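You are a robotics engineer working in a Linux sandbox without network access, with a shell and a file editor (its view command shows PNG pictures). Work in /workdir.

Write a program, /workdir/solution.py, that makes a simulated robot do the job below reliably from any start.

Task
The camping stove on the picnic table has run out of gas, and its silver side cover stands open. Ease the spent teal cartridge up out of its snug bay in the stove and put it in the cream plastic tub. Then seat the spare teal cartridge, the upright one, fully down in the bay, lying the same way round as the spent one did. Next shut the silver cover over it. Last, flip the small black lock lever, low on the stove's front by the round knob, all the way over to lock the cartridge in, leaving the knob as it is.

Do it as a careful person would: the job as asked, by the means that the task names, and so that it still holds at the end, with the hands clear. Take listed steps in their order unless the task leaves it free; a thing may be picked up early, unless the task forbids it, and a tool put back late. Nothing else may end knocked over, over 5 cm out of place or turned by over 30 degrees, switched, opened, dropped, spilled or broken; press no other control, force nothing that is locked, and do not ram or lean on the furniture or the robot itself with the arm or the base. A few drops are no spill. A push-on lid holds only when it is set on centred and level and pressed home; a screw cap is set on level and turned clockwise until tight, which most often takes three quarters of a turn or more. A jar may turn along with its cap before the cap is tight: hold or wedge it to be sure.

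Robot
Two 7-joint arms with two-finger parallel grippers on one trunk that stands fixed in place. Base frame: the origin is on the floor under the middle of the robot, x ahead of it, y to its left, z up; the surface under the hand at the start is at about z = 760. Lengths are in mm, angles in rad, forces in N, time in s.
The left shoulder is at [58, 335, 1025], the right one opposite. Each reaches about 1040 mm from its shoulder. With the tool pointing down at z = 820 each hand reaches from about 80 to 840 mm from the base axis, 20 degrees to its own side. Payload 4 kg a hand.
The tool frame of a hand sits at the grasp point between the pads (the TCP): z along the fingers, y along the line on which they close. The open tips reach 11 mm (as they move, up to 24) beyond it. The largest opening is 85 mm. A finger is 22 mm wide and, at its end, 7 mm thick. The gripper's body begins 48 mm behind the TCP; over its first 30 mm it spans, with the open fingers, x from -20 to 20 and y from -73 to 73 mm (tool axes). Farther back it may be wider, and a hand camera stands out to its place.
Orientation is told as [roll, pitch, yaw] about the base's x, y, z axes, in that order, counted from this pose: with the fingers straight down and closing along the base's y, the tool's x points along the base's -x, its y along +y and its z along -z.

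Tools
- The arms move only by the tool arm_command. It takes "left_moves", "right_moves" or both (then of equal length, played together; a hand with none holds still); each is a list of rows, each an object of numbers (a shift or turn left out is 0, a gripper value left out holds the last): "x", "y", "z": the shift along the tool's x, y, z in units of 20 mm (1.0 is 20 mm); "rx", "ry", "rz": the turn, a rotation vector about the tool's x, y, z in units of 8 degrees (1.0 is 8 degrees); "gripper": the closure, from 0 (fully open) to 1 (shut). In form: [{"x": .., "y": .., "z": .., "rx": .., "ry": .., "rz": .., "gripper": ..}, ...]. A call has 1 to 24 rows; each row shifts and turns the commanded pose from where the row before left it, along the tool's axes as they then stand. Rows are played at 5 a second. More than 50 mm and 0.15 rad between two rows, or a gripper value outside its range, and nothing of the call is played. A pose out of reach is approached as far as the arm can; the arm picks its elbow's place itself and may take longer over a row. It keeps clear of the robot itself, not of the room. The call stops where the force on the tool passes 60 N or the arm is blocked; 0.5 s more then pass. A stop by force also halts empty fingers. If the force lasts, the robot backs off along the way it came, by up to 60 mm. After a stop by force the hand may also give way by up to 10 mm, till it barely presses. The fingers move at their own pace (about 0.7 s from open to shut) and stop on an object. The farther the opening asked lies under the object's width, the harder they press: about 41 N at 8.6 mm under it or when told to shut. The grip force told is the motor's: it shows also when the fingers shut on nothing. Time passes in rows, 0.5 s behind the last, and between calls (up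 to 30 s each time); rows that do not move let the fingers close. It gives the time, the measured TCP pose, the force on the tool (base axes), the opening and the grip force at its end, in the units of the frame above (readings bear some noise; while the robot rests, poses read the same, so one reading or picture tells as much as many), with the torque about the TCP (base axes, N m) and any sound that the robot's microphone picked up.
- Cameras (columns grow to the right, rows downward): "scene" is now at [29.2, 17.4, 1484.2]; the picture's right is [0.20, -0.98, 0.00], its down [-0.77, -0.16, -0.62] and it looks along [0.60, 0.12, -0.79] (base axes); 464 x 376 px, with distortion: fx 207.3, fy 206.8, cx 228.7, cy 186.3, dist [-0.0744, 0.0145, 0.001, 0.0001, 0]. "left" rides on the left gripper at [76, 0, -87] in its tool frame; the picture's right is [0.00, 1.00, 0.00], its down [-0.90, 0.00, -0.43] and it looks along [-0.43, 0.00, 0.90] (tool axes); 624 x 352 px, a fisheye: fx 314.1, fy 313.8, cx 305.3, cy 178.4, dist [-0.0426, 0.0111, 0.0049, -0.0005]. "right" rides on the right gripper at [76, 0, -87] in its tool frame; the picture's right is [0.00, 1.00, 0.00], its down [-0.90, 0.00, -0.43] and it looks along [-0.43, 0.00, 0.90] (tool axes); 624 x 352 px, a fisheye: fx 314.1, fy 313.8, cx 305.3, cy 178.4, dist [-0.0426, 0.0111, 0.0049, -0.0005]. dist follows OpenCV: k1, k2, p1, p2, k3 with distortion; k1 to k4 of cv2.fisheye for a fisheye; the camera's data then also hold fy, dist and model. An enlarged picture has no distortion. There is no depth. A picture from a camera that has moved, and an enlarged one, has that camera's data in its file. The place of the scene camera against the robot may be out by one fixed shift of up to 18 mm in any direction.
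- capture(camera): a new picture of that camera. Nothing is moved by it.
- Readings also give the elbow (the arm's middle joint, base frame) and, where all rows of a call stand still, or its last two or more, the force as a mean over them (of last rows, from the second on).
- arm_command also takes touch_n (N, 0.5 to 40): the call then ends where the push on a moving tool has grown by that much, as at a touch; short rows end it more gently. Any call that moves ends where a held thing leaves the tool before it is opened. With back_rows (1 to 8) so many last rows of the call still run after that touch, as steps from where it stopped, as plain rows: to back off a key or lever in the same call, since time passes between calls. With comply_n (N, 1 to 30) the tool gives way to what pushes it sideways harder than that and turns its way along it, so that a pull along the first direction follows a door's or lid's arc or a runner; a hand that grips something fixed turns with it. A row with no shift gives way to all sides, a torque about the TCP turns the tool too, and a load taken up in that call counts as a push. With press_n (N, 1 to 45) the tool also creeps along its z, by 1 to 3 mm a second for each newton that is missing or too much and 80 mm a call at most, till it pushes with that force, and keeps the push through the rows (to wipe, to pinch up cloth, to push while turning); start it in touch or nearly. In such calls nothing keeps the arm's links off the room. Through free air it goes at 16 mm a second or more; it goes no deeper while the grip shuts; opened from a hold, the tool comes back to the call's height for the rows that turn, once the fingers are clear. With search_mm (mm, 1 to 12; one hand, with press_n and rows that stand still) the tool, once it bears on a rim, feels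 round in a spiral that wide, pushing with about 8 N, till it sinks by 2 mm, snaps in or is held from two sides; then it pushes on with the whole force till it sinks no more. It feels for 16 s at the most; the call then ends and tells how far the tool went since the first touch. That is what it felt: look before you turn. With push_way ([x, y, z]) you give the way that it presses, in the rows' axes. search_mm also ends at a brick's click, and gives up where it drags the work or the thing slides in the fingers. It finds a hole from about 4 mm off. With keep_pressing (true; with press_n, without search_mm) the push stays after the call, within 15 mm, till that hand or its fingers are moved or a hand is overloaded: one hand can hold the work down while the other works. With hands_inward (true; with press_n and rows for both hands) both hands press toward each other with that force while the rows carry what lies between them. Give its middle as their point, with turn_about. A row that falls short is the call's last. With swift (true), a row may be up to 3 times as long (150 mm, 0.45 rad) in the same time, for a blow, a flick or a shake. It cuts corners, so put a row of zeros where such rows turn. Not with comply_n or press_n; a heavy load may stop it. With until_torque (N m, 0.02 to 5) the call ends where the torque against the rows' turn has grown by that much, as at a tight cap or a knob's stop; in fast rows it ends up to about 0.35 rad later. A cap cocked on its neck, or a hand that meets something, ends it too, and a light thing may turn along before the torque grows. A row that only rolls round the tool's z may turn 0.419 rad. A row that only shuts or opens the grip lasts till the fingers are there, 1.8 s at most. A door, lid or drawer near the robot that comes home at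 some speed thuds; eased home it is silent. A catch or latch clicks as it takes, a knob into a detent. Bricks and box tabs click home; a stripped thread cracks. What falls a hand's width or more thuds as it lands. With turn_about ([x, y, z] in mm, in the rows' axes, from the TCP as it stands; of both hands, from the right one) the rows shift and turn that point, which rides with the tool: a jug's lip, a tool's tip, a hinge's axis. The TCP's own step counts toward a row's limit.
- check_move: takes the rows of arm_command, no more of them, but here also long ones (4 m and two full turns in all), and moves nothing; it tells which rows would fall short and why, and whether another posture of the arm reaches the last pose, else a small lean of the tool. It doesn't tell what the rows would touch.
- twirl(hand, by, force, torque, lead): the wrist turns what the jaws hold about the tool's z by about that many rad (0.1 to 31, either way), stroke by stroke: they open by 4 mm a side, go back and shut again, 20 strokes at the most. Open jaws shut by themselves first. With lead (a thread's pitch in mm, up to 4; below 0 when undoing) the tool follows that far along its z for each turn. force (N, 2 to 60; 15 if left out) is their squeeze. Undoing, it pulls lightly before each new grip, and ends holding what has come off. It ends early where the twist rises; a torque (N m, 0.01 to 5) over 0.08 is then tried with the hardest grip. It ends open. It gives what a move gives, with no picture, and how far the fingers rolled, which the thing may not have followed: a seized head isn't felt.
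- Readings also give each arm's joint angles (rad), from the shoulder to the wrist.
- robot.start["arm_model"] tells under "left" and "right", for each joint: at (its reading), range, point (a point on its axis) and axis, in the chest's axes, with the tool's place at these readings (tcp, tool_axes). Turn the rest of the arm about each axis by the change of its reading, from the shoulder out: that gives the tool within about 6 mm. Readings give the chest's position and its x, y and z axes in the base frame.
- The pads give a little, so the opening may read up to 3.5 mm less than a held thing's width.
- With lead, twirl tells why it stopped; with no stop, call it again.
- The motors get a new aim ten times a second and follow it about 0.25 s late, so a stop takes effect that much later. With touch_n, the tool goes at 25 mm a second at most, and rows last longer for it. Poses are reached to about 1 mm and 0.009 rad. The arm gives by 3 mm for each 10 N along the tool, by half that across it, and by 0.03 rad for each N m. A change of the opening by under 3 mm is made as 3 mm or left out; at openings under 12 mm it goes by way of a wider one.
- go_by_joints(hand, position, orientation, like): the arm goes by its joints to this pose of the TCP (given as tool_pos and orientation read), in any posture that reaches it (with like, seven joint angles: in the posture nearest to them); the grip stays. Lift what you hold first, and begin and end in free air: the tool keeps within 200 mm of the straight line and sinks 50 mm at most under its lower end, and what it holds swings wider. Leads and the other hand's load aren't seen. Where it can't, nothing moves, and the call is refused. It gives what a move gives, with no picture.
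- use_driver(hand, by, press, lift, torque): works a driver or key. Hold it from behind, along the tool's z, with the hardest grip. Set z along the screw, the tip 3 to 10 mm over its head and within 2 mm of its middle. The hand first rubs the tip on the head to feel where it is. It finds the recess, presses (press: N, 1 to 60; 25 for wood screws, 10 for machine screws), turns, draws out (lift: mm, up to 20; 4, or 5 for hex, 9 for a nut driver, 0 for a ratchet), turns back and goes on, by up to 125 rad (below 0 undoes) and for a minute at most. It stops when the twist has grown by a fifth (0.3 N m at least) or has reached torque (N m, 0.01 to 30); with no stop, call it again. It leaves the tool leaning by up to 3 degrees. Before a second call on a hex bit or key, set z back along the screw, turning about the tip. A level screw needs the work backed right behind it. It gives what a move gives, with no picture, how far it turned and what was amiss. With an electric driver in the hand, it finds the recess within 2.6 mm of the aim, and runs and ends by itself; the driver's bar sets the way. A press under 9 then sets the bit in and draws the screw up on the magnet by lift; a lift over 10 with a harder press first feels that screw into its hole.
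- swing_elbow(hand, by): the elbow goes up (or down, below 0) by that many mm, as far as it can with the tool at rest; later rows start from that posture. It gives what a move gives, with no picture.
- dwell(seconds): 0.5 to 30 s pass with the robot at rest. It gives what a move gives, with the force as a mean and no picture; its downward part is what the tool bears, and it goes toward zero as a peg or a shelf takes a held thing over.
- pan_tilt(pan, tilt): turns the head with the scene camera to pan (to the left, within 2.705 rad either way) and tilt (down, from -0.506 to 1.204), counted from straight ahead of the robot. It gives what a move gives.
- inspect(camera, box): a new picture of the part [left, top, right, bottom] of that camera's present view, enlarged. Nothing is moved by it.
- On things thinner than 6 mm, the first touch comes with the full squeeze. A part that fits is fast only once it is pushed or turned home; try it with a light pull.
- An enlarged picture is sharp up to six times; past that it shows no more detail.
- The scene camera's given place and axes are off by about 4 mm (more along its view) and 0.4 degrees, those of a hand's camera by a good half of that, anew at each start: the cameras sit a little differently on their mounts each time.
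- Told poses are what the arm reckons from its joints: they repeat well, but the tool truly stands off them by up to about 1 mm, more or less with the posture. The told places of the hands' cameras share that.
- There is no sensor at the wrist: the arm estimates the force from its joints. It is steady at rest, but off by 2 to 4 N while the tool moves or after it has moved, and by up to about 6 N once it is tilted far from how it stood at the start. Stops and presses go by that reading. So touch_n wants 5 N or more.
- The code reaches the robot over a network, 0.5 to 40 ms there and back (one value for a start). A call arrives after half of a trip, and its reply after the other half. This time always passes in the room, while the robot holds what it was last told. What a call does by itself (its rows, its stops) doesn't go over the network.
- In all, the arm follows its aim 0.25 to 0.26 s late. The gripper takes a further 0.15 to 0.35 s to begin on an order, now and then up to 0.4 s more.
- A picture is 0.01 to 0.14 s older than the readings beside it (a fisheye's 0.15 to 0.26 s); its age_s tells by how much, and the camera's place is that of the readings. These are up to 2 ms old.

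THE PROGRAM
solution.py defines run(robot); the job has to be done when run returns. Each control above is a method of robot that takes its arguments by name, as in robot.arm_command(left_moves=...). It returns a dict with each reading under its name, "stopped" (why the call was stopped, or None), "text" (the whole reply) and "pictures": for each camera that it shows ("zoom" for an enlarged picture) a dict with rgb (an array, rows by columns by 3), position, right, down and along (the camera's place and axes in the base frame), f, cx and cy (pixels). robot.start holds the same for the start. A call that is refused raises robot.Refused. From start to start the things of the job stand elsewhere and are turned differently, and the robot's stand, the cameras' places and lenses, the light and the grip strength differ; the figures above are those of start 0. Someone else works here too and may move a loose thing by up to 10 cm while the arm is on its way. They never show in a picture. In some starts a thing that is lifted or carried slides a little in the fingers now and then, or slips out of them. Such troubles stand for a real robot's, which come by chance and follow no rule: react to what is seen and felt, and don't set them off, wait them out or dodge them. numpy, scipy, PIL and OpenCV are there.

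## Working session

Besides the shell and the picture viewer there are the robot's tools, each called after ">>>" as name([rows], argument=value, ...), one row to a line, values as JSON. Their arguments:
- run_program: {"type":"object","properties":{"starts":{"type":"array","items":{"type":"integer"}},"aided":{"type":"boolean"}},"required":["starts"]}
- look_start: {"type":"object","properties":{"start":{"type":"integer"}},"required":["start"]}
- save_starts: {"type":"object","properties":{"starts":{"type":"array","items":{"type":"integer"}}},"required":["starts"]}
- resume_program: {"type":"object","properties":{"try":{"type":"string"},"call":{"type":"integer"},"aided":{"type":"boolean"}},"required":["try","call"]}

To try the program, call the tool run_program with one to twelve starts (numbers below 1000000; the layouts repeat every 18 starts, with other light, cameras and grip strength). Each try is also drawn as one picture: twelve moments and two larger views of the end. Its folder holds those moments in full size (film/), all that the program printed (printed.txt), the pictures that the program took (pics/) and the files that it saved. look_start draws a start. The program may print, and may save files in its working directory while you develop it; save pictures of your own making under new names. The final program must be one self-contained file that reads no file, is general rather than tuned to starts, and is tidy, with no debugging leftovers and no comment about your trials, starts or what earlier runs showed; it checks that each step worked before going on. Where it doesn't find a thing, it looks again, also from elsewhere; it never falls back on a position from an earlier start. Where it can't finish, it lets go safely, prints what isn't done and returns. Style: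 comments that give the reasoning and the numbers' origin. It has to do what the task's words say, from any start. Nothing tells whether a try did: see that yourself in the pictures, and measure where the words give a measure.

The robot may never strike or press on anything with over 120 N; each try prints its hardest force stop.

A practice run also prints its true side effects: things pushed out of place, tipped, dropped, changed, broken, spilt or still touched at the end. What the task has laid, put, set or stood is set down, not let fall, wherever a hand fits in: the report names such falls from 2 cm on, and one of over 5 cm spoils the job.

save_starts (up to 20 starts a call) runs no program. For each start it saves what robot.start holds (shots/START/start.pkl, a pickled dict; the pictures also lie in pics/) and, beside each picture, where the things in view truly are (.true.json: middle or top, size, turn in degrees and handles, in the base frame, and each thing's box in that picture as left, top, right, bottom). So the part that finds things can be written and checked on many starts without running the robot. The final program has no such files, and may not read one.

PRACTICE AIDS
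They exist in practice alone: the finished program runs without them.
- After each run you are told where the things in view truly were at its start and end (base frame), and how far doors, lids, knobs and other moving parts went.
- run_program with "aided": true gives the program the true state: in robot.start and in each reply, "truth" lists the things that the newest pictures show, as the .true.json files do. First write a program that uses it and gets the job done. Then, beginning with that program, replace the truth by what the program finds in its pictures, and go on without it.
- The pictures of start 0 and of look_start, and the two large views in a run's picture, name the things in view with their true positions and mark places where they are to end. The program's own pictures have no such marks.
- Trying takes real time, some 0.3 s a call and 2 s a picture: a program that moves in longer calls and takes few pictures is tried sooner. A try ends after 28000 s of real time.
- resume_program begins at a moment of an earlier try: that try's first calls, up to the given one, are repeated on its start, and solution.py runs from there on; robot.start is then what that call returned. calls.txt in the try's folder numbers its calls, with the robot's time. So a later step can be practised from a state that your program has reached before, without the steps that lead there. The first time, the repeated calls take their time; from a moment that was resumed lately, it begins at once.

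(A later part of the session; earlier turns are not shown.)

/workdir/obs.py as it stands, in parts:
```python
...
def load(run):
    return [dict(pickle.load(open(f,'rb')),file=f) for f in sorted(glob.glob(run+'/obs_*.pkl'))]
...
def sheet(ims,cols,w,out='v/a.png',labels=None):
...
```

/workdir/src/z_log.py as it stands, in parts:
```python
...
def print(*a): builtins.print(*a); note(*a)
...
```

```bash
cd /workdir && head -c 28000 src/f_job.py
```

```text
# ---------------------------------------------------------------------------
# The cameras.
# ---------------------------------------------------------------------------
class Eyes:
    """Takes pictures, and corrects the cameras' told places by what has been learnt about them."""

    def __init__(self, robot):
        self.robot = robot
        self.scene_shift = np.zeros(3)  # along the base's axes
        self.right_shift = np.zeros(3)  # along that camera's own axes

    def look(self, camera):
        self.robot.dwell(seconds=0.5)  # a picture may be a quarter of a second old
        view = View(self.robot.capture(camera=camera)["pictures"][camera])
        view.eye += {"scene": self.scene_shift, "right": self.right_shift @ view.axes, "left": 0}[camera]
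        return view

    def zoom(self, whole, point, radius):
        """The part of the scene camera's view that is within radius mm of a point, enlarged."""
        half = radius * whole.focal[0] / np.linalg.norm(point - whole.eye)
        middle = np.clip(whole.project(point), half, whole.size - half)
        box = np.append(middle - half, middle + half).astype(int).tolist()
        view = View(self.robot.inspect(camera="scene", box=box)["pictures"]["zoom"])
        view.eye += self.scene_shift
        return view

    def sweep(self):
        """Views of the scene camera: as the head is, then with it turned, for as long as more are wanted."""
        yield self.look("scene")
        for pan in (0.8, -0.3, 0.3):
            self.robot.pan_tilt(pan=pan, tilt=0.9)
            yield self.look("scene")


# ---------------------------------------------------------------------------
# Grips. The bay leaves 10 mm beside a can and a finger is 7 mm thick, so there
# the right hand can only pinch it with its tips. That is too weak to carry or
# turn it, so the left hand takes it over with a deep grip.
# ---------------------------------------------------------------------------
def deep_grip(height, lean, depth):
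    """A can in the tool's frame, held that far from its base by a hand that leans toward the nozzle.

    Its axis is depth mm beyond the TCP; the tips are 18 mm beyond, past its widest part.
    """
    axis = turn("y", lean) @ [1, 0, 0]
    return Can([0, 0, depth] - height * axis, axis)


def hand_pose(grip, can, toward):
    """The tool's pose that has this can in this grip, the fingers pointing round it toward that side."""
    axes = tool_frame(toward, can.axis) @ tool_frame([0, 0, 1], grip.axis).T
    return can.base - axes @ grip.base, axes


def sides(can):
    """The directions that fingers can come from, by their angle round the can."""
    first = heading(0) if can.upright else -UP
    return {angle: turn_about(can.axis, angle) @ first for angle in range(-180, 180, 15)}


def backed(pose, by):
    return pose[0] - by * pose[1][:, 2], pose[1]


# A can swivels between the pads unless its shoulder rests on the palm, as it does
# in these grips. The first leaves room for the right hand at the balance point, and
# stands a can on the tub's floor with the hand over the rim. The second keeps the
# hand off the valve housing as it lays a can in the bay. The third is for a can
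# that has come to lie on a slope.
HIGH_GRIP, LOW_GRIP, STEEP_GRIP = deep_grip(133, 45, 6), deep_grip(108, 35, 10), deep_grip(112, 10, 10)

PINCH_GAP = 69.0   # 1.5 mm of play on both sides of the can
PINCH_ROLL = 5.0   # degrees: one tip is 6 mm down beside the can when the other meets the wall
PINCH_LIFT = 45.0  # frees the can's middle from the walls, and is no far fall
PINCH_TILT = 12.0  # degrees, nozzle up: keeps the left hand's camera off the valve housing
SLOT_SIDE = CAN_RADIUS - BAY_HALF_WIDTH  # y of a can that lies against the right wall
MIDDLE_X = (FRONT_LIP + BACK_LIP) / 2  # x of a can that is midway between the lips
HOVER_Z = TABLE_Z + TUB_HEIGHT + 50  # a carried can's base clears the tub even if it has slid

# Where the right hand looks at the stove from (stove's frame): from above, with
# the camera before the bay and behind it, and from the cover's side.
FRONT_VIEW = np.array([-50, 0, 1010]), DOWNWARD
BACK_VIEW = np.array([25, 0, 1010]), FACING
SIDE_VIEW = np.array([25, -150, 1010]), turn("x", 45) @ FACING

# The table, the things at its far end, the robot's own stand and its mast.
ROOM = [Block([250, -900, 600], [2000, 900, TABLE_Z]), Block([980, -900, 600], [2000, 900, 1100]),
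        Block([-150, -420, 850], [130, 420, 900]), Post([0, 0], 45, 1600)]
# Till the things are found, the arms stay over the tallest of them.
UNKNOWN = Block([250, -900, 600], [2000, 900, 980])


# ---------------------------------------------------------------------------
# The job.
# ---------------------------------------------------------------------------
class Job:
    def __init__(self, robot):
        self.eyes = Eyes(robot)
        self.left, self.right = Arm(robot, "left"), Arm(robot, "right")
        self.stove = self.tub = self.pot = self.spare_place = None
        self.cans = {}  # "spent" and "spare": where each was last seen at rest
        self.in_hand = None  # which of them was taken up last
        self.surveyed = False

    # ---- Getting about ----
    def obstacles(self, arm, *but):
        """All that an arm has to keep clear of, but for the things named."""
        things = {"arm": [(self.right if arm is self.left else self.left).body()], "room": ROOM}
        if not self.surveyed:
            things["unknown"] = [UNKNOWN]
        else:
            things.update({name: [can.obstacle()] for name, can in self.cans.items()
                           if name != self.in_hand or self.left.held is None})
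            things["stove"] = self.stove.obstacles()
            things["tub"] = [Post(self.tub, TUB_RADII[1] + 2, TABLE_Z + TUB_HEIGHT)]
            # The pot's handles stand out by 30 mm to the sides and 40 mm over the lid.
            things["pot"] = [] if self.pot is None else [Post(self.pot, POT_RADIUS + 31, POT_LID_Z + 40)]
        return [obstacle for name, parts in things.items() if name not in but for obstacle in parts]

    def park(self, *arms):
        """Put arms out to the sides, where they hide nothing from the scene camera."""
        for arm in arms:
            place = np.array([330, 620 if arm is self.left else -620, 1150])
            if np.linalg.norm(arm.position - place) > 10:
                arm.travel({yaw: [(place, turn("z", yaw) @ DOWNWARD)] for yaw in range(0, 360, 30)},
                           self.obstacles(arm))

    def withdraw(self, arm):
        """Draw a hand that is down among the things back from them; an empty one then opens."""
        if arm.position[2] < 950:
            arm.shift(90 * UP if arm.held else -80 * arm.axes[:, 2], speed=80)
        if arm.held is None and arm.gap < 83:
            arm.set_gap(85)

    def on_stove(self, position, axes):
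        return self.stove.at(position), self.stove.axes @ axes

    def view_from(self, viewpoint):
        if not self.right.is_at(*self.on_stove(*viewpoint)):
            self.right.travel({0: [self.on_stove(*viewpoint)]}, self.obstacles(self.right))
        return self.eyes.look("right")

    # ---- Finding the things ----
    def survey(self):
        """Find all things, and learn how the right hand's and the scene camera really sit."""
        self.eyes.scene_shift = self.eyes.right_shift = np.zeros(3)
        self.park(self.left, self.right)
        for whole in self.eyes.sweep():
            self.tub, support = find_tub(whole, WORK_LOW, WORK_HIGH)
            fits = sorted((can_of_blob(whole, blob) for _, blob in teal_patches(whole)), key=lambda fit: fit[1])
            self.cans = {"spare" if can.upright else "spent": can for can, _ in fits}
            if support > 0.6 and len(self.cans) == 2:
                break
        else:
            raise Setback("the tub and the two cartridges are not all in view")
        self.stove = Stove(*self.cans["spent"].at(sum(LABEL) / 2)[:2], 0)
        close_up = self.eyes.zoom(whole, self.stove.at(0, 100, WALL_TOP), 260)
        self.measure_stove()
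        spent = self.cans["spent"] = self.look_into_bay()
        if spent is None:
            raise Setback("there is no cartridge in the bay")

        # The scene camera is off by as much as it sees the can and the stove out of place.
        seen, _ = fit_can(close_up, spent, np.eye(3)[:2], spread=25)
        ray, error = unit(spent.middle - close_up.eye), spent.base - seen.base
        shift = refine(lambda by, _: self.stove.outline() - by, error - (error @ ray) * ray, [8, 8, 8],
                       [close_up], "light", (5, 3, 2, 2))
        if np.linalg.norm(shift) > 40:  # 18 mm and the mount's play would not explain that
            raise Setback("the stove has been moved")
        self.eyes.scene_shift = shift
        whole.eye += shift
        self.pot = find_pot(whole)
        self.see_tub(whole)
        self.spare_place = self.cans["spare"].base
        self.surveyed = True

    def measure_stove(self):
        """Fit the stove to two views from opposite sides, in which the camera's own error is opposite too."""
        views, poses = [], []
        for viewpoint in (FRONT_VIEW, BACK_VIEW):
            views.append(self.view_from(viewpoint))
            self.see_stove(views[-1])
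            poses.append(self.stove.pose)
        if np.linalg.norm(poses[0] - poses[1]) > 18:
            raise Setback("the stove has been moved")
        fit = refine(lambda values, view: Stove(*values[:3]).outline() - values[3:] @ view.axes,
                     [*np.mean(poses, 0), 0, 0, 0], [5, 5, 2, 3, 3, 3], views, "light", (6, 4, 2, 2))
        self.stove, self.eyes.right_shift = Stove(*fit[:3]), fit[3:]

    def see_stove(self, view, edges=ALL_EDGES):
        """Bring the stove's place up to date; it is loose, so it is sought 130 mm around."""
        left = self.left
        for thing in [left.body()] + ([left.carried().obstacle()] if left.held else []):
            edges = edges[~thing.hide(self.stove.outline(edges)[:, 0], view.eye)]
        if len(edges) < 15:
            raise Setback("the stove is hidden")
        stove, support = fit_stove(view, self.stove, edges)
        if support < 0.6:
            stove, support = max((stove, support), find_stove(view, self.stove, 130, edges), key=lambda fit: fit[1])
        note('stove', stove.pose - self.stove.pose, round(support, 2), len(edges))
        if support < 0.4:
            raise Setback("the stove is not in view")
        self.stove = stove

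    def see_tub(self, view):
        self.tub, support = max(find_tub(view, self.tub - 130, self.tub + 130), (self.tub, 0.45), key=lambda fit: fit[1])
        note('tub', self.tub, round(support, 2))
        return support > 0.45

    def look_into_bay(self):
        """The can that is in or on the bay, if there is one."""
        view = self.view_from(BACK_VIEW)
        self.see_stove(view)
        seated = Can(self.stove.at(MIDDLE_X + CAN_LENGTH / 2, 0, SEATED_Z), -self.stove.back)
        can, support = fit_can(view, seated, [self.stove.back, self.stove.left], spread=20)
        note('bay', self.stove.local(can.base), round(support, 2))
        if support > 0.7:
            return nozzle_first(view, can)
        return self.can_near(view, seated.middle, 130)

    def can_near(self, view, point, radius):
        """The can that is seen best within a radius of a point, if there is one."""
        fits = [can_of_blob(view, blob) for _, blob in teal_patches(view)]
        note('near', [(can.middle, can.axis, round(support, 2)) for can, support in fits])
        fits = [fit for fit in fits if fit[1] > 0.35 and np.linalg.norm(fit[0].middle - point) < radius]
        return max(fits, key=lambda fit: fit[1])[0] if fits else None

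    def in_bay(self, can):
        x, y, z = self.stove.local(can.middle)
        return abs(x) < 40 and abs(y) < 9 and abs(z - SEATED_Z) < 5 and abs(can.axis[2]) < 0.07

    def in_tub(self, can):
        return np.linalg.norm((can.middle - self.tub)[:2]) < TUB_RADII[1] - 15

    def locate(self, name):
        """Find a can anew: it may have been moved, have fallen or have just been put down."""
        last = self.cans[name]
        other = self.cans["spare" if name == "spent" else "spent"]
        self.park(self.left)
        can = self.look_into_bay() if np.abs(self.stove.local(last.middle)[:2]).max() < 150 else None
        if can is None:
            self.park(self.right)
            for view in self.eyes.sweep():
                # The two cans look alike; the other one is within 10 cm of where it was.
                found = [one for one in self.cans_on_table(view) if np.linalg.norm(one.middle - other.middle)
                         > min(110, np.linalg.norm(one.middle - last.middle))]
                if found:
                    can = found[0]
                    break
            else:
                raise Setback(f"the {name} cartridge is not in view")
            if np.abs(self.stove.local(can.middle)[:2]).max() < 70:
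                can = self.look_into_bay() or can
        self.cans[name] = can
        note('located', name, can.middle, can.axis)
        return can

    def cans_on_table(self, view):
        """The cans in a view of the scene camera, those that are seen best first."""
        self.see_tub(view)
        pot = find_pot(view)
        self.pot = self.pot if pot is None else pot
        fits = []
        for _, blob in teal_patches(view):
            # Of a can in the tub only the label's upper part shows, about level with the rim.
            standing = Can(view.on_level(blob.mean(0), TABLE_Z + TUB_HEIGHT - 10) * [1, 1, 0] + TUB_FLOOR * UP, UP)
            fits.append((standing, 0.5) if self.in_tub(standing) else can_of_blob(view, blob))
        note('table', [(can.middle, can.axis, round(support, 2)) for can, support in fits])
        return [can for can, support in sorted(fits, key=lambda fit: -fit[1]) if support > 0.25]

    def see_grip(self, view):
        """Bring up to date how the can sits in the left hand: it slides and swivels between the pads."""
        left = self.left
        x, y, z = left.axes.T
        can, support = fit_can(view, left.carried(), [x, z], [y], spread=25)
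        grip = can.relative(left.position, left.axes)
        note('grip', grip.middle, round(math.degrees(math.asin(-grip.axis[2])), 1), round(support, 2), 'was', left.held.middle)
        # Its axis has to pass between the pads.
        seen = support > 0.35 and np.linalg.norm(np.cross(grip.base, grip.axis)) < 25
        if seen:
            left.held = grip
        return seen

    # ---- Taking a can up ----
    def take(self, name, grips):
        """Get a can into the left hand and lift it clear."""
        self.in_hand = name
        if self.in_bay(self.cans[name]):
            self.lift_out(name)
        else:
            self.pick_up(name, grips)
        self.left.shift(25 * UP, speed=50)
        self.left.shift(85 * UP, speed=120)

    def grasp_options(self, can, grip, back):
        poses = {angle: hand_pose(grip, can, toward) for angle, toward in sides(can).items()}
        return {angle: [backed(pose, back), pose] for angle, pose in poses.items()}

    def close_on(self, pose, grip):
        """Bring the open left hand the last of the way and shut it on the can."""
        self.left.move(*pose, touch=10)
        if np.linalg.norm(self.left.position - pose[0]) > 6:
            raise Setback("the left hand met something before it was round the cartridge")
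        self.left.set_gap(0)
        if not 60 < self.left.gap < 70:
            self.left.set_gap(85)
            raise Setback("the left hand missed the cartridge")
        self.left.held = grip

    def pick_up(self, name, grips):
        """Take a can that stands or lies in the open. Its place is checked twice on the way in."""
        left, can = self.left, self.cans[name]
        obstacles = self.obstacles(left, name)
        for grip in grips:
            options = self.grasp_options(can, grip, 170)  # outside a can that is 10 cm nearer than thought
            if left.choices(options, obstacles):
                break
        angle = left.travel(options, obstacles, [can.obstacle()])
        for back, allowed in ((70, 35), (45, 20)):
            view = self.eyes.look("left")
            seen, support = fit_can(view, can, np.eye(3)[:2], spread=15) if can.upright else fit_free_can(view, can)
            note('pick', seen.middle, seen.axis, round(support, 2))
            seen = nozzle_first(view, seen) if support > 0.6 and not can.upright else seen
            seen = seen if support > 0.6 else self.can_near(view, can.middle, 150)
            if seen is None:
                raise Setback(f"the {name} cartridge is not where it was")
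            moved = np.linalg.norm(seen.balls() - can.balls(), axis=1).max()
            can = self.cans[name] = seen
            if moved > allowed:
                raise Setback(f"the {name} cartridge has been moved")
            pose = hand_pose(grip, can, sides(can)[angle])
            left.move(*backed(pose, back), speed=120)
        self.close_on(pose, grip)

    def pinch(self, can):
        """Pinch a can in the bay with the right fingertips. Gives the can as they then have it."""
        right, stove = self.right, self.stove
        axes = stove.axes @ turn("x", -PINCH_ROLL) @ FACING
        along = stove.local(can.at(BALANCE))[0]
        # The slot beside the can is 3 mm wider than the finger, so nearby places are tried too.
        for aside in (0, -1.5, 1.5, -3):
            balance = stove.at(along, SLOT_SIDE + aside, SEATED_Z)
            goal = balance - (tip_reach(PINCH_GAP) + 4) * axes[:, 2]  # the walls stop the tips 4 mm short
            if right.gap > PINCH_GAP + 5:
                right.move(goal + 45 * UP, axes)
            right.move(goal + 10 * UP, touch=10)
            if right.stopped:
                raise Setback("the right hand met something over the bay")
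            right.set_gap(PINCH_GAP)  # rolls the can to the right wall
            right.move(goal - 5 * UP, speed=12, touch=10)
            note('pinch', aside, right.position - goal)
            # A tip that has landed on the left wall stops 6 mm early.
            if right.position[2] < goal[2] + 4:
                break
        else:
            raise Setback("the fingers do not get down beside the cartridge")
        right.set_gap(0)
        if not 60 < right.gap < 68:
            raise Setback("the right hand missed the cartridge")
        return Can(balance - BALANCE * can.axis, can.axis)

    def lift_out(self, name):
        """Ease a can out of the bay with the right hand and pass it to the left one."""
        left, right = self.left, self.right
        can = self.pinch(self.cans[name])
        down, axes = right.aim
        # It goes up midway between the lips, so that neither end catches.
        slide = (MIDDLE_X - self.stove.local(can.middle)[0]) * self.stove.back
        tilt = turn_about(np.cross(can.axis, UP), PINCH_TILT)
        lifted = can.moved(slide + PINCH_LIFT * UP, tilt)
        try:
            # The left hand waits close by, so that the pinch has to hold only briefly. It
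            # leans a little to one side, where the arms have more room for each other.
            options = self.grasp_options(lifted, HIGH_GRIP, 50)
            del options[0]
            angle = left.travel(options, self.obstacles(left, name, "arm") + [right.body(slide + PINCH_LIFT * UP)],
                                [right.body(), can.obstacle()])
            right.held = can.relative(down, axes)
            right.follow([(down + slide + 2 * UP, axes), (down + slide + 20 * UP, axes),
                          (lifted.middle + tilt @ (down - can.middle), tilt @ axes)], speed=25)
            self.close_on(options[angle][1], HIGH_GRIP)
        except Setback:
            self.withdraw(left)
            if right.held:
                right.follow([(down + slide + rise * UP, axes) for rise in (20, 0)], touch=10)
            raise
        finally:
            right.held = None
            right.set_gap(85)
        right.shift(-100 * right.axes[:, 2], speed=120)
        right.travel({0: [self.on_stove(*SIDE_VIEW)]}, self.obstacles(right) + [lifted.obstacle()])

    # ---- Putting a can down ----
    def release(self, gap):
        """Let go of the can, which now stands or lies, and draw the left hand back."""
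        left = self.left
        self.cans[self.in_hand], left.held = left.carried(), None
        left.set_gap(gap)
        left.shift(-90 * left.axes[:, 2], speed=80)
        self.withdraw(left)

    def upright_pose(self, foot, z, angle):
        """The left hand's pose that has its can upright over a place, with the base at height z."""
        return hand_pose(self.left.held, Can([foot[0], foot[1], z], UP), heading(angle))

    def bring_over(self, foot, angles):
        """Carry the can upright over a place, with the fingers heading one of these ways. Gives that way."""
        options = {angle: [self.upright_pose(foot, z, angle) for z in (HOVER_Z, TABLE_Z)] for angle in angles}
        return self.left.travel(options, self.obstacles(self.left, "tub"), self.obstacles(self.left))

    def stand(self, foot, floor, angle):
        """Lower the can till its base touches, and let go if that was on the floor."""
        left = self.left
        left.move(*self.upright_pose(foot, HOVER_Z - 30, angle), speed=80)
        left.move(*self.upright_pose(foot, floor - 20, angle), touch=8)
        note('floor', left.carried().base, left.force)
        if left.carried().base[2] > floor + 25:
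            left.move(*self.upright_pose(foot, HOVER_Z, angle), speed=80)
            raise Setback("the cartridge met something on its way down")
        self.release(85)

    def stand_in_tub(self):
        angles = range(-180, 180, 15)
        for _ in range(5):
            angle, aimed_at = self.bring_over(self.tub, angles), self.tub
            # From here the left camera sees only the can; the scene camera sees it and the tub.
            whole = self.eyes.look("scene")
            if not (self.see_tub(whole) and self.see_grip(self.eyes.zoom(whole, self.left.carried().middle, 150))):
                # The arm may be in the way, so it comes from another side.
                angles = [other for other in angles if heading(other) @ heading(angle) < 0.8]
            elif np.linalg.norm(self.tub - aimed_at) < 20:
                return self.stand(self.tub, TUB_FLOOR, angle)
        raise Setback("the cartridge is not seen over the tub")

    def let_go(self):
        """Stand a can that is still in the hand on the freest spot between the things, which is on the table."""
        if self.left.held:
            corners = np.array([self.stove.at(BURNER), self.tub, self.spare_place])
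            spots = np.random.default_rng(0).dirichlet([1, 1, 1], 300) @ corners * [1, 1, 0] + SEATED_Z * UP
            room = np.min([thing.distance(spots) for thing in self.obstacles(self.left, "arm", "room")], 0)
            spot = spots[room.argmax()]
            self.stand(spot, TABLE_Z, self.bring_over(spot, range(-180, 180, 15)))

    def laying_pose(self, rise):
        """The left hand's pose that has the can's base that far over the bay's floor.

        The fingers do not fit into the bay, so the nozzle is raised just so far
        that they stay over its walls. The base passes the clamp's lip at 6 mm.
        """
        for slope in np.radians(np.arange(5, 30, 0.5)):
            base = self.stove.at(BACK_LIP - 6 - CAN_RADIUS * math.sin(slope), 0, BAY_FLOOR + CAN_RADIUS * math.cos(slope))
            axis = math.sin(slope) * UP - math.cos(slope) * self.stove.back
            position, axes = hand_pose(self.left.held, Can(base, axis), -UP)
            # The lower corner of a tip, which is 22 mm wide.
            if position[2] + tip_reach(2 * CAN_RADIUS) * axes[2, 2] - 11 * abs(axes[2, 0]) > WALL_TOP:
                break
        return position + rise * UP, axes

    def lay_in_bay(self):
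        """Lower the can into the bay base first, watched from the side by the right hand."""
        left = self.left
        self.see_stove(self.view_from(SIDE_VIEW))
        # 120 mm up, a can that has swivelled by 20 degrees still clears the clamp.
        left.travel({0: [self.laying_pose(120), self.laying_pose(0)]}, self.obstacles(left, "stove"), self.stove.obstacles())
        for rise in (80, 75):
            view = self.eyes.look("right")
            self.see_stove(view)
            if not self.see_grip(view):
                raise Setback("the cartridge in the hand is not in view")
            left.move(*self.laying_pose(rise), speed=80)
        goal = self.laying_pose(0)[0]
        left.move(goal - 6 * UP, touch=8)
        self.see_grip(self.eyes.look("right"))
        # Let go, the can sinks level with its middle straight down.
        x, _, z = self.stove.local(left.carried().middle)
        note('laid', left.position - goal, x, z, left.carried().axis)
        if z > SEATED_Z + 24 or abs(x - MIDDLE_X) > 9:
            left.shift(100 * UP, speed=60)
            raise Setback("the cartridge did not go into the bay")
        self.release(78)

    # ---- Pressing with the shut right fingertips ----
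    def tip_pose(self, tip, axes):
        """The pose that puts the shut fingertips at a point of the stove's frame."""
        return backed(self.on_stove(tip, axes), tip_reach(0))

    def tip_height(self):
        return self.right.position[2] + tip_reach(0) * self.right.axes[2, 2]

    def press(self, tip, axes, travel):
        """Press from above on a part that gives by up to travel mm and then stops, with the tips at tip."""
        right = self.right
        right.move(*self.tip_pose(tip + (travel + 8) * UP, axes), speed=80)
        right.move(*self.tip_pose(tip - 9 * UP, axes), speed=8, touch=14)
        met = right.stopped
        # A stiff part takes up to 40 N. The arm is a spring of 10 N to 3 mm, so these
        # steps come to 30 and 50 N at the stop.
        for beyond in (9, 15):
            if 2.5 < self.tip_height() - tip[2] < travel + 3:
                right.move(*self.tip_pose(tip - beyond * UP, axes), speed=8, touch=40)
        short = self.tip_height() - tip[2]
        note('press', round(short, 1), bool(met), right.force)
        right.move(*self.tip_pose(tip + (travel + 45) * UP, axes), speed=80)
        return met and abs(short) < 3

    # ---- The steps. Each starts from what it sees, so that it can be tried again. ----
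    def bin_spent(self):
        if self.left.held is None:
            if self.in_tub(self.locate("spent")):
                return
            self.take("spent", (HIGH_GRIP, LOW_GRIP, STEEP_GRIP))
        self.stand_in_tub()
        if not self.in_tub(self.locate("spent")):
            raise Setback("the spent cartridge is not in the tub")

    def seat_spare(self):
        def seated():
            can = self.locate("spare")
            return self.in_bay(can) and can.axis @ self.stove.back < 0

        if self.left.held is not None or not seated():
            if self.left.held is None:
                self.take("spare", (LOW_GRIP, HIGH_GRIP, STEEP_GRIP))
            self.lay_in_bay()
            if not seated():
                raise Setback("the spare cartridge does not lie in the bay")
        self.right.set_gap(0)
        if not self.press(self.stove.local(self.cans["spare"].middle) * [1, 1, 0] + (SEATED_Z + CAN_RADIUS) * UP, FACING, 10):
            raise Setback("the spare cartridge is not fully down")

    def shut_cover(self):
        """Push the cover over from outside, on an arc round its hinge, and press it down."""
        right = self.right
        self.see_stove(self.view_from(BACK_VIEW), BURNER_EDGES)
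        right.set_gap(0)
        # The cover stands at 115 degrees; its outer face is met at about 150, 80 mm from the hinge.
        outside = HINGE + [0, -100, 45]
        arc = [HINGE + turn("x", angle) @ [0
```

```bash
cd /workdir && tail -c +28001 src/f_job.py; cat src/z_log.py; cat lg.sh
```

```text
, 80, 0] for angle in range(145, 35, -10)]
        right.move(*self.tip_pose(outside + 100 * UP, FACING))
        right.move(*self.tip_pose(outside + 45 * UP, FACING), speed=80)
        right.move(*self.tip_pose(outside, FACING), touch=10)
        if right.stopped:
            raise Setback("the right hand met something beside the cover")
        right.follow([self.tip_pose(tip, FACING) for tip in arc], speed=50)
        if not self.press(COVER_TOP, FACING, 12):
            raise Setback("the cover is not shut")

    def lock(self):
        """Press the lever's end down to its stop."""
        right = self.right
        self.see_stove(self.view_from(FRONT_VIEW), BURNER_EDGES)
        right.set_gap(0)
        # Leaning 15 degrees, the hand stays off the housing over the lever.
        axes = turn("y", -15) @ DOWNWARD
        right.travel({0: [self.tip_pose(LEVER_END + rise * UP, axes) for rise in (110, 0)]},
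                     self.obstacles(right, "stove"), self.stove.obstacles())
        if not self.press(LEVER_END, axes, 20):
            raise Setback("the lever has not gone over")

    def attempt(self, step):
        """Try a step, and again after a setback. True if it has worked."""
        for _ in range(7):
            try:
                self.withdraw(self.left)
                self.withdraw(self.right)
                step()
                return True
            except Setback as setback:
                print(f"Setback: {setback}.")
        return False


def run(robot):
    job = Job(robot)
    steps = [("find the things", job.survey), ("put the spent cartridge in the tub", job.bin_spent),
             ("seat the spare cartridge", job.seat_spare), ("shut the cover", job.shut_cover),
             ("flip the lock lever", job.lock)]
    while steps and job.attempt(steps[0][1]):
        del steps[0]
    job.attempt(job.let_go)
    job.attempt(lambda: job.park(job.left, job.right))
    print("Not done: " + "; ".join(name for name, _ in steps) + "." if steps else "Done.")


# ---- development only ----
import builtins, warnings
warnings.simplefilter('ignore')
_f = open('log.txt', 'w')
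def note(*a): builtins.print(*a, file=_f, flush=True)
def print(*a): builtins.print(*a); note(*a)
class _Log:
    def __init__(s, r): s._r = r; s.start = r.start; s.Refused = r.Refused; s.last = r.start; s.rd = r.start; s._seen = set(); s.n = 0
    def __getattr__(s, n):
        f = getattr(s._r, n)
        def g(**k):
            try: L = f(**k)
            except s._r.Refused as e:
                note('  #', n, 'REFUSED', e); raise
            s.last = L; s.n += 1
            if 'left_tool_pos' in L:
                s.rd = L
                known = ('time', 'left_', 'right_', 'left j', 'right j', 'chest', 'head')
                extra = [l.split('hand):')[-1][:70] for l in L['text'].split('\n') if not l.startswith(known)]
                for h in ('left', 'right'):
                    if k.get('hand') == h or h + '_moves' in k:
                        note(f'  #{s.n}', L['time'], n[:3], h[0], *L[h + '_tool_pos'], 'o', *np.round(np.degrees(L[h + '_orientation'])).astype(int), 'F', *L[h + '_wrist_force'], 'gap', L[h + '_finger_gap'], int(L[h + '_finger_force']), *extra)
            else: note(f'  #{s.n}', n, k.get('camera'))
            if n in ('capture', 'inspect'):
                import pickle
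                pickle.dump(dict(pic=list(L['pictures'].values())[0], camera=k['camera'], kind=n, truth=L.get('truth'), rd={a: b for a, b in s.rd.items() if a.startswith(('left_', 'right_'))}), open(f'obs_{s.n:03d}.pkl', 'wb'))
            if 'truth' in L:
                now = {}
                for t in L['truth']:
                    if t['name'] in ('butane cartridge', 'mixing tub', 'butane stove'):
                        d = t['name'][7:10] + str([int(v) for v in t['centre']]) + f" y{t['yaw']:.0f} t{t['tilt']}"
                        e = ''
                        for h in ('left', 'right'):
                            A = Rotation.from_euler('xyz', s.rd[h + '_orientation']).as_matrix() @ DOWNWARD
                            v = (np.array(t['centre']) - s.rd[h + '_tool_pos']) @ A
                            if np.linalg.norm(v) < 80 and 50 < s.rd[h + '_finger_gap'] < 70: e += f' in {h[0]}{np.round(v).astype(int).tolist()}'
                        now[d] = e
                new = [a + now[a] for a in now if a not in s._seen]
                if new: note('  #     TRUE', *new)
                s._seen |= set(now)
            return L
        return g
_run = run
def run(robot):
    np.set_printoptions(precision=2, suppress=True, linewidth=170)
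    _run(_Log(robot))
#!/bin/bash
# lg.sh run from to
sed -n "${2:-1},${3:-9999}p" runs/$1/log.txt | grep -v "capture\|inspect" | sed 's/stops so far[^N]*N//; s/the force on the tool changed.*/TOUCH/; s/^ *#//; s/\.[0-9] \(arm\|go_\)/ \1/' | cut -c1-${W:-140}
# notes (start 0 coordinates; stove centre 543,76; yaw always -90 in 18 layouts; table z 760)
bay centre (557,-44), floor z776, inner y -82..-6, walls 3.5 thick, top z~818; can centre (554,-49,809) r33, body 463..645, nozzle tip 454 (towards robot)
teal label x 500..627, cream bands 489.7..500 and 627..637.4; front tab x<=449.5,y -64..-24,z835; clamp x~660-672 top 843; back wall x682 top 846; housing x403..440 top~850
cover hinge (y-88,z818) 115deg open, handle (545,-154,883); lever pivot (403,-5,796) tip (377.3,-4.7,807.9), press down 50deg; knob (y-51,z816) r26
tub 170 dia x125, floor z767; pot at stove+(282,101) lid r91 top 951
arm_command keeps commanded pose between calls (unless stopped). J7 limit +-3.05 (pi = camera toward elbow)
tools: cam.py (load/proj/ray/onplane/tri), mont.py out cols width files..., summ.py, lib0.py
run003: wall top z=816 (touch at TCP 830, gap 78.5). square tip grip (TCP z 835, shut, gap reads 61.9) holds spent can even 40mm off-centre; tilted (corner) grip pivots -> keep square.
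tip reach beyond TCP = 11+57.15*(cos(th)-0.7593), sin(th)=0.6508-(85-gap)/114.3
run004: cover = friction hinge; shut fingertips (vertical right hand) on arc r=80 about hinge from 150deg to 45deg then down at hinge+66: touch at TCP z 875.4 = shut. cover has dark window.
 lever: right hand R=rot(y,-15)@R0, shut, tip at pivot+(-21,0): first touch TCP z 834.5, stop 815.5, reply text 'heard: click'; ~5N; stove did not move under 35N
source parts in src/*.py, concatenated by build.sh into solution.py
run006 (start1): grip only 28N; tip grip 45mm off-centre pivoted and was lost -> tip grip only at COM. can weighs ~2.5N. stove is loose. go_by_joints(like) lands exactly in my posture.
 stop text on loss: 'the held thing left the tool'. DESIGN: right hand = tip grip at COM at bay; hand over to left (deep grip near nozzle) for tub / from spare.
```

```bash
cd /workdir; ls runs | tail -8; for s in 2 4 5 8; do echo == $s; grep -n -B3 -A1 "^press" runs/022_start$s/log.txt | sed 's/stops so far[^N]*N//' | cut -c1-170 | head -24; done
```

```text
014_start8
015_start24
017_start25
021_start25
022_start2
022_start4
022_start5
022_start8
== 2
127-  #83 135.5 arm r 545.7 -185.1 1010.0 o 0 0 180 F 3.7 -1.2 -0.2 gap 0.0 20
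128-  #84 137.8 arm r 516.9 -186.0 884.1 o 0 0 180 F 2.6 0.1 -0.2 gap 0.0 20
129-  #85 141.9 arm r 516.6 -185.9 865.1 o 0 0 180 F 1.5 1.5 0.7 gap 0.0 18  the force on the tool changed by as much as was asked; the commanded 
130:press -1.4 True [1.5 1.5 0.7]
131-  #86 143.2 arm r 516.9 -185.5 921.3 o 0 0 180 F 3.1 1.1 -0.6 gap 0.0 20
--
141-  #96 160.7 arm r 509.1 -172.7 898.6 o 0 0 179 F 1.0 -0.3 -0.8 gap 0.0 19
142-  #97 161.4 arm r 509.4 -162.8 895.6 o 0 0 179 F 0.6 -0.3 0.0 gap 0.0 19
143-  #98 165.7 arm r 509.2 -162.8 874.2 o 0 0 179 F -1.3 -0.2 12.7 gap 0.0 14
144:press -1.7 False [-1.3 -0.2 12.7]
145-  #99 167.2 arm r 508.9 -163.5 933.9 o 0 0 179 F 3.1 -1.5 -1.4 gap 0.0 19
--
156-  #109 184.6 arm r 508.7 -172.9 898.2 o 0 0 180 F 0.7 -0.5 0.3 gap 0.0 19
157-  #110 185.2 arm r 509.0 -164.7 896.0 o 0 0 180 F 2.9 -0.8 1.3 gap 0.0 18
158-  #111 189.8 arm r 509.2 -163.2 874.8 o 0 0 180 F 2.4 1.2 3.0 gap 0.0 19  the force on the tool changed by as much as was asked; the commanded 
159:press -1.1 True [2.4 1.2 3. ]
160-  #112 191.1 arm r 508.4 -165.7 932.7 o 0 0 179 F 1.4 -1.2 -1.0 gap 0.0 19
--
168-  #120 209.8 arm r 338.0 -143.2 843.9 o 0 -15 -1 F 1.5 0.8 -1.3 gap 0.0 20
169-  #121 215.1 arm r 338.5 -144.1 814.8 o 0 -16 -1 F 1.2 -0.1 -1.2 gap 0.0 19 heard: click  the force on the tool changed by as much as was asked; the commanded 
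170-  #     TRUE car[501, -188, 809] y-91 t90
171:press -1.1 True [ 1.2 -0.1 -1.2]
172-  #122 216.6 arm r 338.9 -143.3 880.9 o 0 -14 -1 F 1.4 -1.0 -2.1 gap 0.0 20
== 4
124-  #84 139.4 arm r 554.2 -127.0 884.3 o 0 0 180 F -0.4 -0.3 -2.8 gap 0.0 16
125-  #85 143.6 arm r 554.6 -126.8 865.1 o 0 0 180 F 0.5 -1.0 0.9 gap 0.0 16  the force on the tool changed by as much as was asked; the commanded 
126-  #     TRUE car[555, -126, 808] y-90 t90
127:press -1.4 True [ 0.5 -1.   0.9]
128-  #86 144.9 arm r 554.6 -126.9 921.1 o 0 0 180 F -0.3 -1.2 -2.0 gap 0.0 16
--
139-  #96 162.6 arm r 544.2 -109.3 898.1 o 0 0 180 F -0.1 1.4 -0.9 gap 0.0 17
140-  #97 163.3 arm r 544.2 -99.5 895.4 o 0 0 180 F 0.1 -1.2 -0.7 gap 0.0 18
141-  #98 167.7 arm r 544.6 -99.2 874.0 o 0 1 180 F -2.2 -0.9 11.0 gap 0.0 11 heard: thud
142:press -1.9 False [-2.2 -0.9 11. ]
143-  #99 169.2 arm r 544.0 -100.3 933.6 o 0 0 180 F 0.7 -0.2 -1.3 gap 0.0 17
--
154-  #109 186.6 arm r 542.4 -109.3 898.6 o 0 0 179 F -0.2 -0.3 0.4 gap 0.0 18
155-  #110 187.3 arm r 542.3 -99.8 895.1 o 0 0 179 F 0.2 -1.3 -0.1 gap 0.0 17
156-  #111 191.7 arm r 543.0 -99.2 874.1 o 0 0 179 F -3.6 -2.0 10.1 gap 0.0 12
157:press -1.8 False [-3.6 -2.  10.1]
158-  #112 193.2 arm r 543.0 -99.6 933.5 o 0 0 179 F 1.3 -0.7 -1.1 gap 0.0 17
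--
169-  #122 210.8 arm r 543.1 -108.4 898.3 o 0 0 180 F 0.9 -0.9 -1.0 gap 0.0 17
170-  #123 211.5 arm r 542.9 -99.8 895.0 o 0 0 180 F 0.7 -0.8 -0.2 gap 0.0 17
171-  #124 215.8 arm r 543.2 -99.1 873.9 o 0 0 180 F -2.2 -3.0 10.8 gap 0.0 12
172:press -2.0 False [-2.2 -3.  10.8]
173-  #125 217.4 arm r 542.8 -99.8 933.2 o 0 0 180 F -0.1 -0.2 -0.7 gap 0.0 17
--
== 5
123-  #82 139.3 arm r 505.3 -117.4 884.4 o 0 0 -180 F -0.5 0.7 0.0 gap 0.0 20
124-  #83 143.6 arm r 506.2 -116.7 865.4 o 0 0 180 F 0.0 1.1 -0.2 gap 0.0 20  the force on the tool changed by as much as was asked; the commanded 
125-  #     TRUE car[506, -118, 809] y-91 t90
126:press -1.1 True [ 0.   1.1 -0.2]
127-  #84 144.9 arm r 504.9 -118.1 921.2 o 0 0 180 F -0.8 -0.6 -0.7 gap 0.0 21
--
137-  #94 163.8 arm r 494.4 -104.7 899.2 o 0 0 180 F -0.1 0.5 -0.2 gap 0.0 18
138-  #95 164.5 arm r 494.6 -96.1 896.1 o 0 0 180 F -0.3 0.0 -0.4 gap 0.0 18
139-  #96 168.8 arm r 495.1 -95.2 874.6 o 0 0 180 F -1.2 -0.9 11.6 gap 0.0 18
140:press -1.3 False [-1.2 -0.9 11.6]
141-  #97 170.5 arm r 494.2 -95.9 933.9 o 0 0 180 F -0.8 0.2 -0.4 gap 0.0 18
--
152-  #107 187.7 arm r 493.0 -103.8 898.8 o 0 0 179 F -0.5 -1.0 -0.2 gap 0.0 19
153-  #108 188.4 arm r 493.5 -94.7 895.9 o 0 0 179 F -0.6 -0.7 -0.4 gap 0.0 19
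154-  #109 192.8 arm r 494.1 -94.5 874.6 o 0 0 179 F -2.7 -2.2 11.4 gap 0.0 16
155:press -1.3 False [-2.7 -2.2 11.4]
156-  #110 194.3 arm r 492.9 -95.5 933.4 o 0 0 179 F -0.1 -0.6 -1.3 gap 0.0 19
--
167-  #120 212.1 arm r 492.5 -105.0 898.7 o 0 0 179 F -0.6 -0.2 -0.6 gap 0.0 18
168-  #121 212.8 arm r 492.8 -95.8 895.9 o 0 0 179 F -0.5 -0.6 -0.2 gap 0.0 19
169-  #122 217.1 arm r 493.5 -95.3 874.6 o 0 0 179 F -2.4 -1.4 11.3 gap 0.0 19
170:press -1.3 False [-2.4 -1.4 11.3]
171-  #123 218.6 arm r 493.5 -96.1 933.1 o 0 0 179 F -0.7 0.2 -1.6 gap 0.0 19
--
== 8
145-  #91 166.5 arm r 456.4 50.9 884.5 o 0 0 180 F 0.3 -1.1 0.6 gap 0.0 16
146-  #92 170.7 arm r 457.6 51.1 866.3 o 0 0 180 F 0.3 0.3 2.5 gap 0.0 15  the force on the tool changed by as much as was asked; the commanded 
147-  #     TRUE car[457, 51, 809] y89 t90
148:press -0.2 True [0.3 0.3 2.5]
149-  #93 172.2 arm r 456.1 49.7 921.7 o 0 0 -180 F 0.3 -0.8 -0.2 gap 0.0 16
--
159-  #103 189.9 arm r 443.0 59.3 898.8 o 0 0 180 F -0.9 0.0 1.6 gap 0.0 14
160-  #104 190.6 arm r 443.5 68.3 895.3 o 0 0 180 F 0.7 -0.3 0.7 gap 0.0 13
161-  #105 194.9 arm r 443.7 69.2 874.9 o 0 0 180 F -1.1 -1.0 14.0 gap 0.0 10 heard: thud
162:press -1.0 False [-1.1 -1.  14. ]
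163-  #106 196.6 arm r 443.8 68.3 933.6 o 0 0 180 F 0.2 -0.9 1.1 gap 0.0 13
--
174-  #116 214.0 arm r 442.3 58.2 899.7 o 0 0 180 F 1.1 0.1 -0.5 gap 0.0 17
175-  #117 214.8 arm r 442.6 67.6 896.1 o 0 0 180 F 1.3 0.7 -0.5 gap 0.0 17
176-  #118 219.1 arm r 442.5 68.4 875.1 o 0 0 180 F -1.5 -1.4 10.6 gap 0.0 17
177:press -0.8 False [-1.5 -1.4 10.6]
178-  #119 221.4 arm r 442.1 67.3 933.2 o 0 0 180 F 0.4 -0.5 0.8 gap 0.0 17
--
189-  #129 240.3 arm r 443.1 58.1 899.1 o 0 0 179 F -1.0 -0.3 0.0 gap 0.0 16
190-  #130 241.0 arm r 443.5 67.6 896.6 o 0 0 179 F 0.5 -0.1 2.0 gap 0.0 17
191-  #131 245.4 arm r 443.7 68.5 875.0 o 0 0 179 F -1.7 -0.4 13.2 gap 0.0 16
192:press -0.9 False [-1.7 -0.4 13.2]
193-  #132 246.9 arm r 443.2 67.6 934.2 o 0 0 179 F 0.7 0.2 -0.8 gap 0.0 17
--
```

```bash
cd /workdir && cat obs.py && ls runs/015_start24 runs/015_start24/pics 2>/dev/null | head -60; head -40 runs/015_start24/log.txt | cut -c1-150
```

```text
import pickle,glob,re,numpy as np
from PIL import Image, ImageDraw
def load(run):
    return [dict(pickle.load(open(f,'rb')),file=f) for f in sorted(glob.glob(run+'/obs_*.pkl'))]
def start_of(run): return int(re.search(r'start(\d+)',run).group(1))
RUNS=['runs/013_start9']+[f'runs/014_start{s}' for s in (8,13,20,21,22,23)]
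def sheet(ims,cols,w,out='v/a.png',labels=None):
    ims=[Image.fromarray(np.ascontiguousarray(i)) for i in ims]
    ims=[i.resize((w,int(i.height*w/i.width)),Image.LANCZOS) for i in ims]
    h=max(i.height for i in ims); W=Image.new('RGB',(w*cols,h*((len(ims)+cols-1)//cols)))
    for k,i in enumerate(ims):
        if labels: ImageDraw.Draw(i).text((3,3),str(labels[k]),fill=(255,255,0))
        W.paste(i,(w*(k%cols),h*(k//cols)))
    W.save(out)
runs/015_start24:
calls.txt
film
film.png
log.txt
obs_004.pkl
obs_005.pkl
obs_008.pkl
obs_011.pkl
obs_012.pkl
obs_015.pkl
obs_018.pkl
obs_019.pkl
obs_022.pkl
obs_025.pkl
obs_026.pkl
obs_029.pkl
obs_032.pkl
obs_033.pkl
obs_036.pkl
obs_039.pkl
obs_040.pkl
obs_043.pkl
obs_046.pkl
obs_047.pkl
obs_050.pkl
pics
printed.txt
solution.py

runs/015_start24/pics:
000_left.json
000_left.png
000_right.json
000_right.png
000_scene.json
000_scene.png
005_scene.json
005_scene.png
006_zoom.json
006_zoom.png
009_right.json
009_right.png
013_scene.json
013_scene.png
014_zoom.json
014_zoom.png
017_right.json
017_right.png
021_scene.json
021_scene.png
022_zoom.json
022_zoom.png
025_right.json
025_right.png
029_scene.json
029_scene.png
030_zoom.json
030_zoom.png
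033_right.json
  #1 3.2 go_ l 329.5 620.7 1149.8 o 0 0 90 F 0.6 -0.6 1.0 gap 85.3 0
  #     TRUE car[504, -127, 809] y-90 t90 tub[433, 353, 823] y52 t0 car[702, 325, 851] y94 t0 sto[493, -2, 807] y-90 t0
  #2 6.7 go_ r 329.8 -620.3 1150.2 o 0 0 -90 F -0.1 -0.4 1.2 gap 85.3 0
  #4 capture scene
  #5 inspect scene
  #6 11.2 go_ r 493.8 -129.8 1009.3 o 0 0 0 F 0.0 0.3 1.4 gap 85.3 0
  #8 capture right
stove [-37.33   8.83  -0.29] 0.24
Setback: the stove is not in view.
  #9 15.7 go_ r 329.8 -619.7 1150.5 o 0 0 -90 F -0.4 -1.2 1.0 gap 85.3 0
  #11 capture scene
  #12 inspect scene
  #13 20.1 go_ r 493.4 -129.6 1010.4 o 0 0 0 F 1.3 -0.3 1.3 gap 85.3 0
  #15 capture right
stove [-37.     8.45  -0.22] 0.26
Setback: the stove is not in view.
  #16 24.6 go_ r 329.7 -619.4 1150.4 o 0 0 -90 F 1.2 -0.6 0.7 gap 85.3 0
  #18 capture scene
  #19 inspect scene
  #20 29.0 go_ r 493.5 -129.7 1010.2 o 0 0 0 F -1.2 0.1 1.9 gap 85.3 0
  #22 capture right
stove [-40.28   8.35  -0.61] 0.25
Setback: the stove is not in view.
  #23 33.4 go_ r 329.8 -620.6 1150.4 o 0 0 -90 F 0.3 -0.7 1.5 gap 85.3 0
  #25 capture scene
  #26 inspect scene
  #27 37.8 go_ r 493.2 -130.0 1010.1 o 0 0 0 F -0.8 -0.1 0.7 gap 85.3 0
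  #29 capture right
stove [-36.42   8.98  -0.14] 0.17
Setback: the stove is not in view.
  #30 42.2 go_ r 329.2 -620.1 1150.0 o 0 0 -90 F -0.6 0.2 -0.7 gap 85.3 0
  #32 capture scene
  #33 inspect scene
  #34 46.6 go_ r 493.7 -130.2 1010.1 o 0 0 0 F 0.5 0.3 1.4 gap 85.3 0
  #36 capture right
stove [-39.24   8.44  -0.44] 0.29
Setback: the stove is not in view.
  #37 51.0 go_ r 329.4 -620.3 1150.4 o 0 0 -90 F -0.4 -1.9 -0.2 gap 85.3 0
  #39 capture scene
  #40 inspect scene
```

```bash
cd /workdir && python3 -c "
import obs,numpy as np
from PIL import Image
o=obs.load('runs/015_start24')
r=[x for x in o if x['camera']=='right']
o2=[x for x in obs.load('runs/022_start5') if x['camera']=='right']
ims=[r[0]['pic']['rgb'], np.array(Image.open('runs/015_start24/pics/000_right.png').convert('RGB')), o2[0]['pic']['rgb'], o2[3]['pic']['rgb']]
obs.sheet(ims,2,624)
for i in ims: print(np.percentile(i.mean(2),[5,25,50,60,75,95]))
"
```

```text
[135.         207.         249.33333333 252.66666667 254.33333333
 255.        ]
[124.33333333 202.66666667 242.66666667 250.         253.66666667
 255.        ]
[ 56.66666667  90.         119.         139.66666667 165.33333333
 245.66666667]
[ 40.66666667  67.33333333  99.         121.         136.66666667
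 200.66666667]
```

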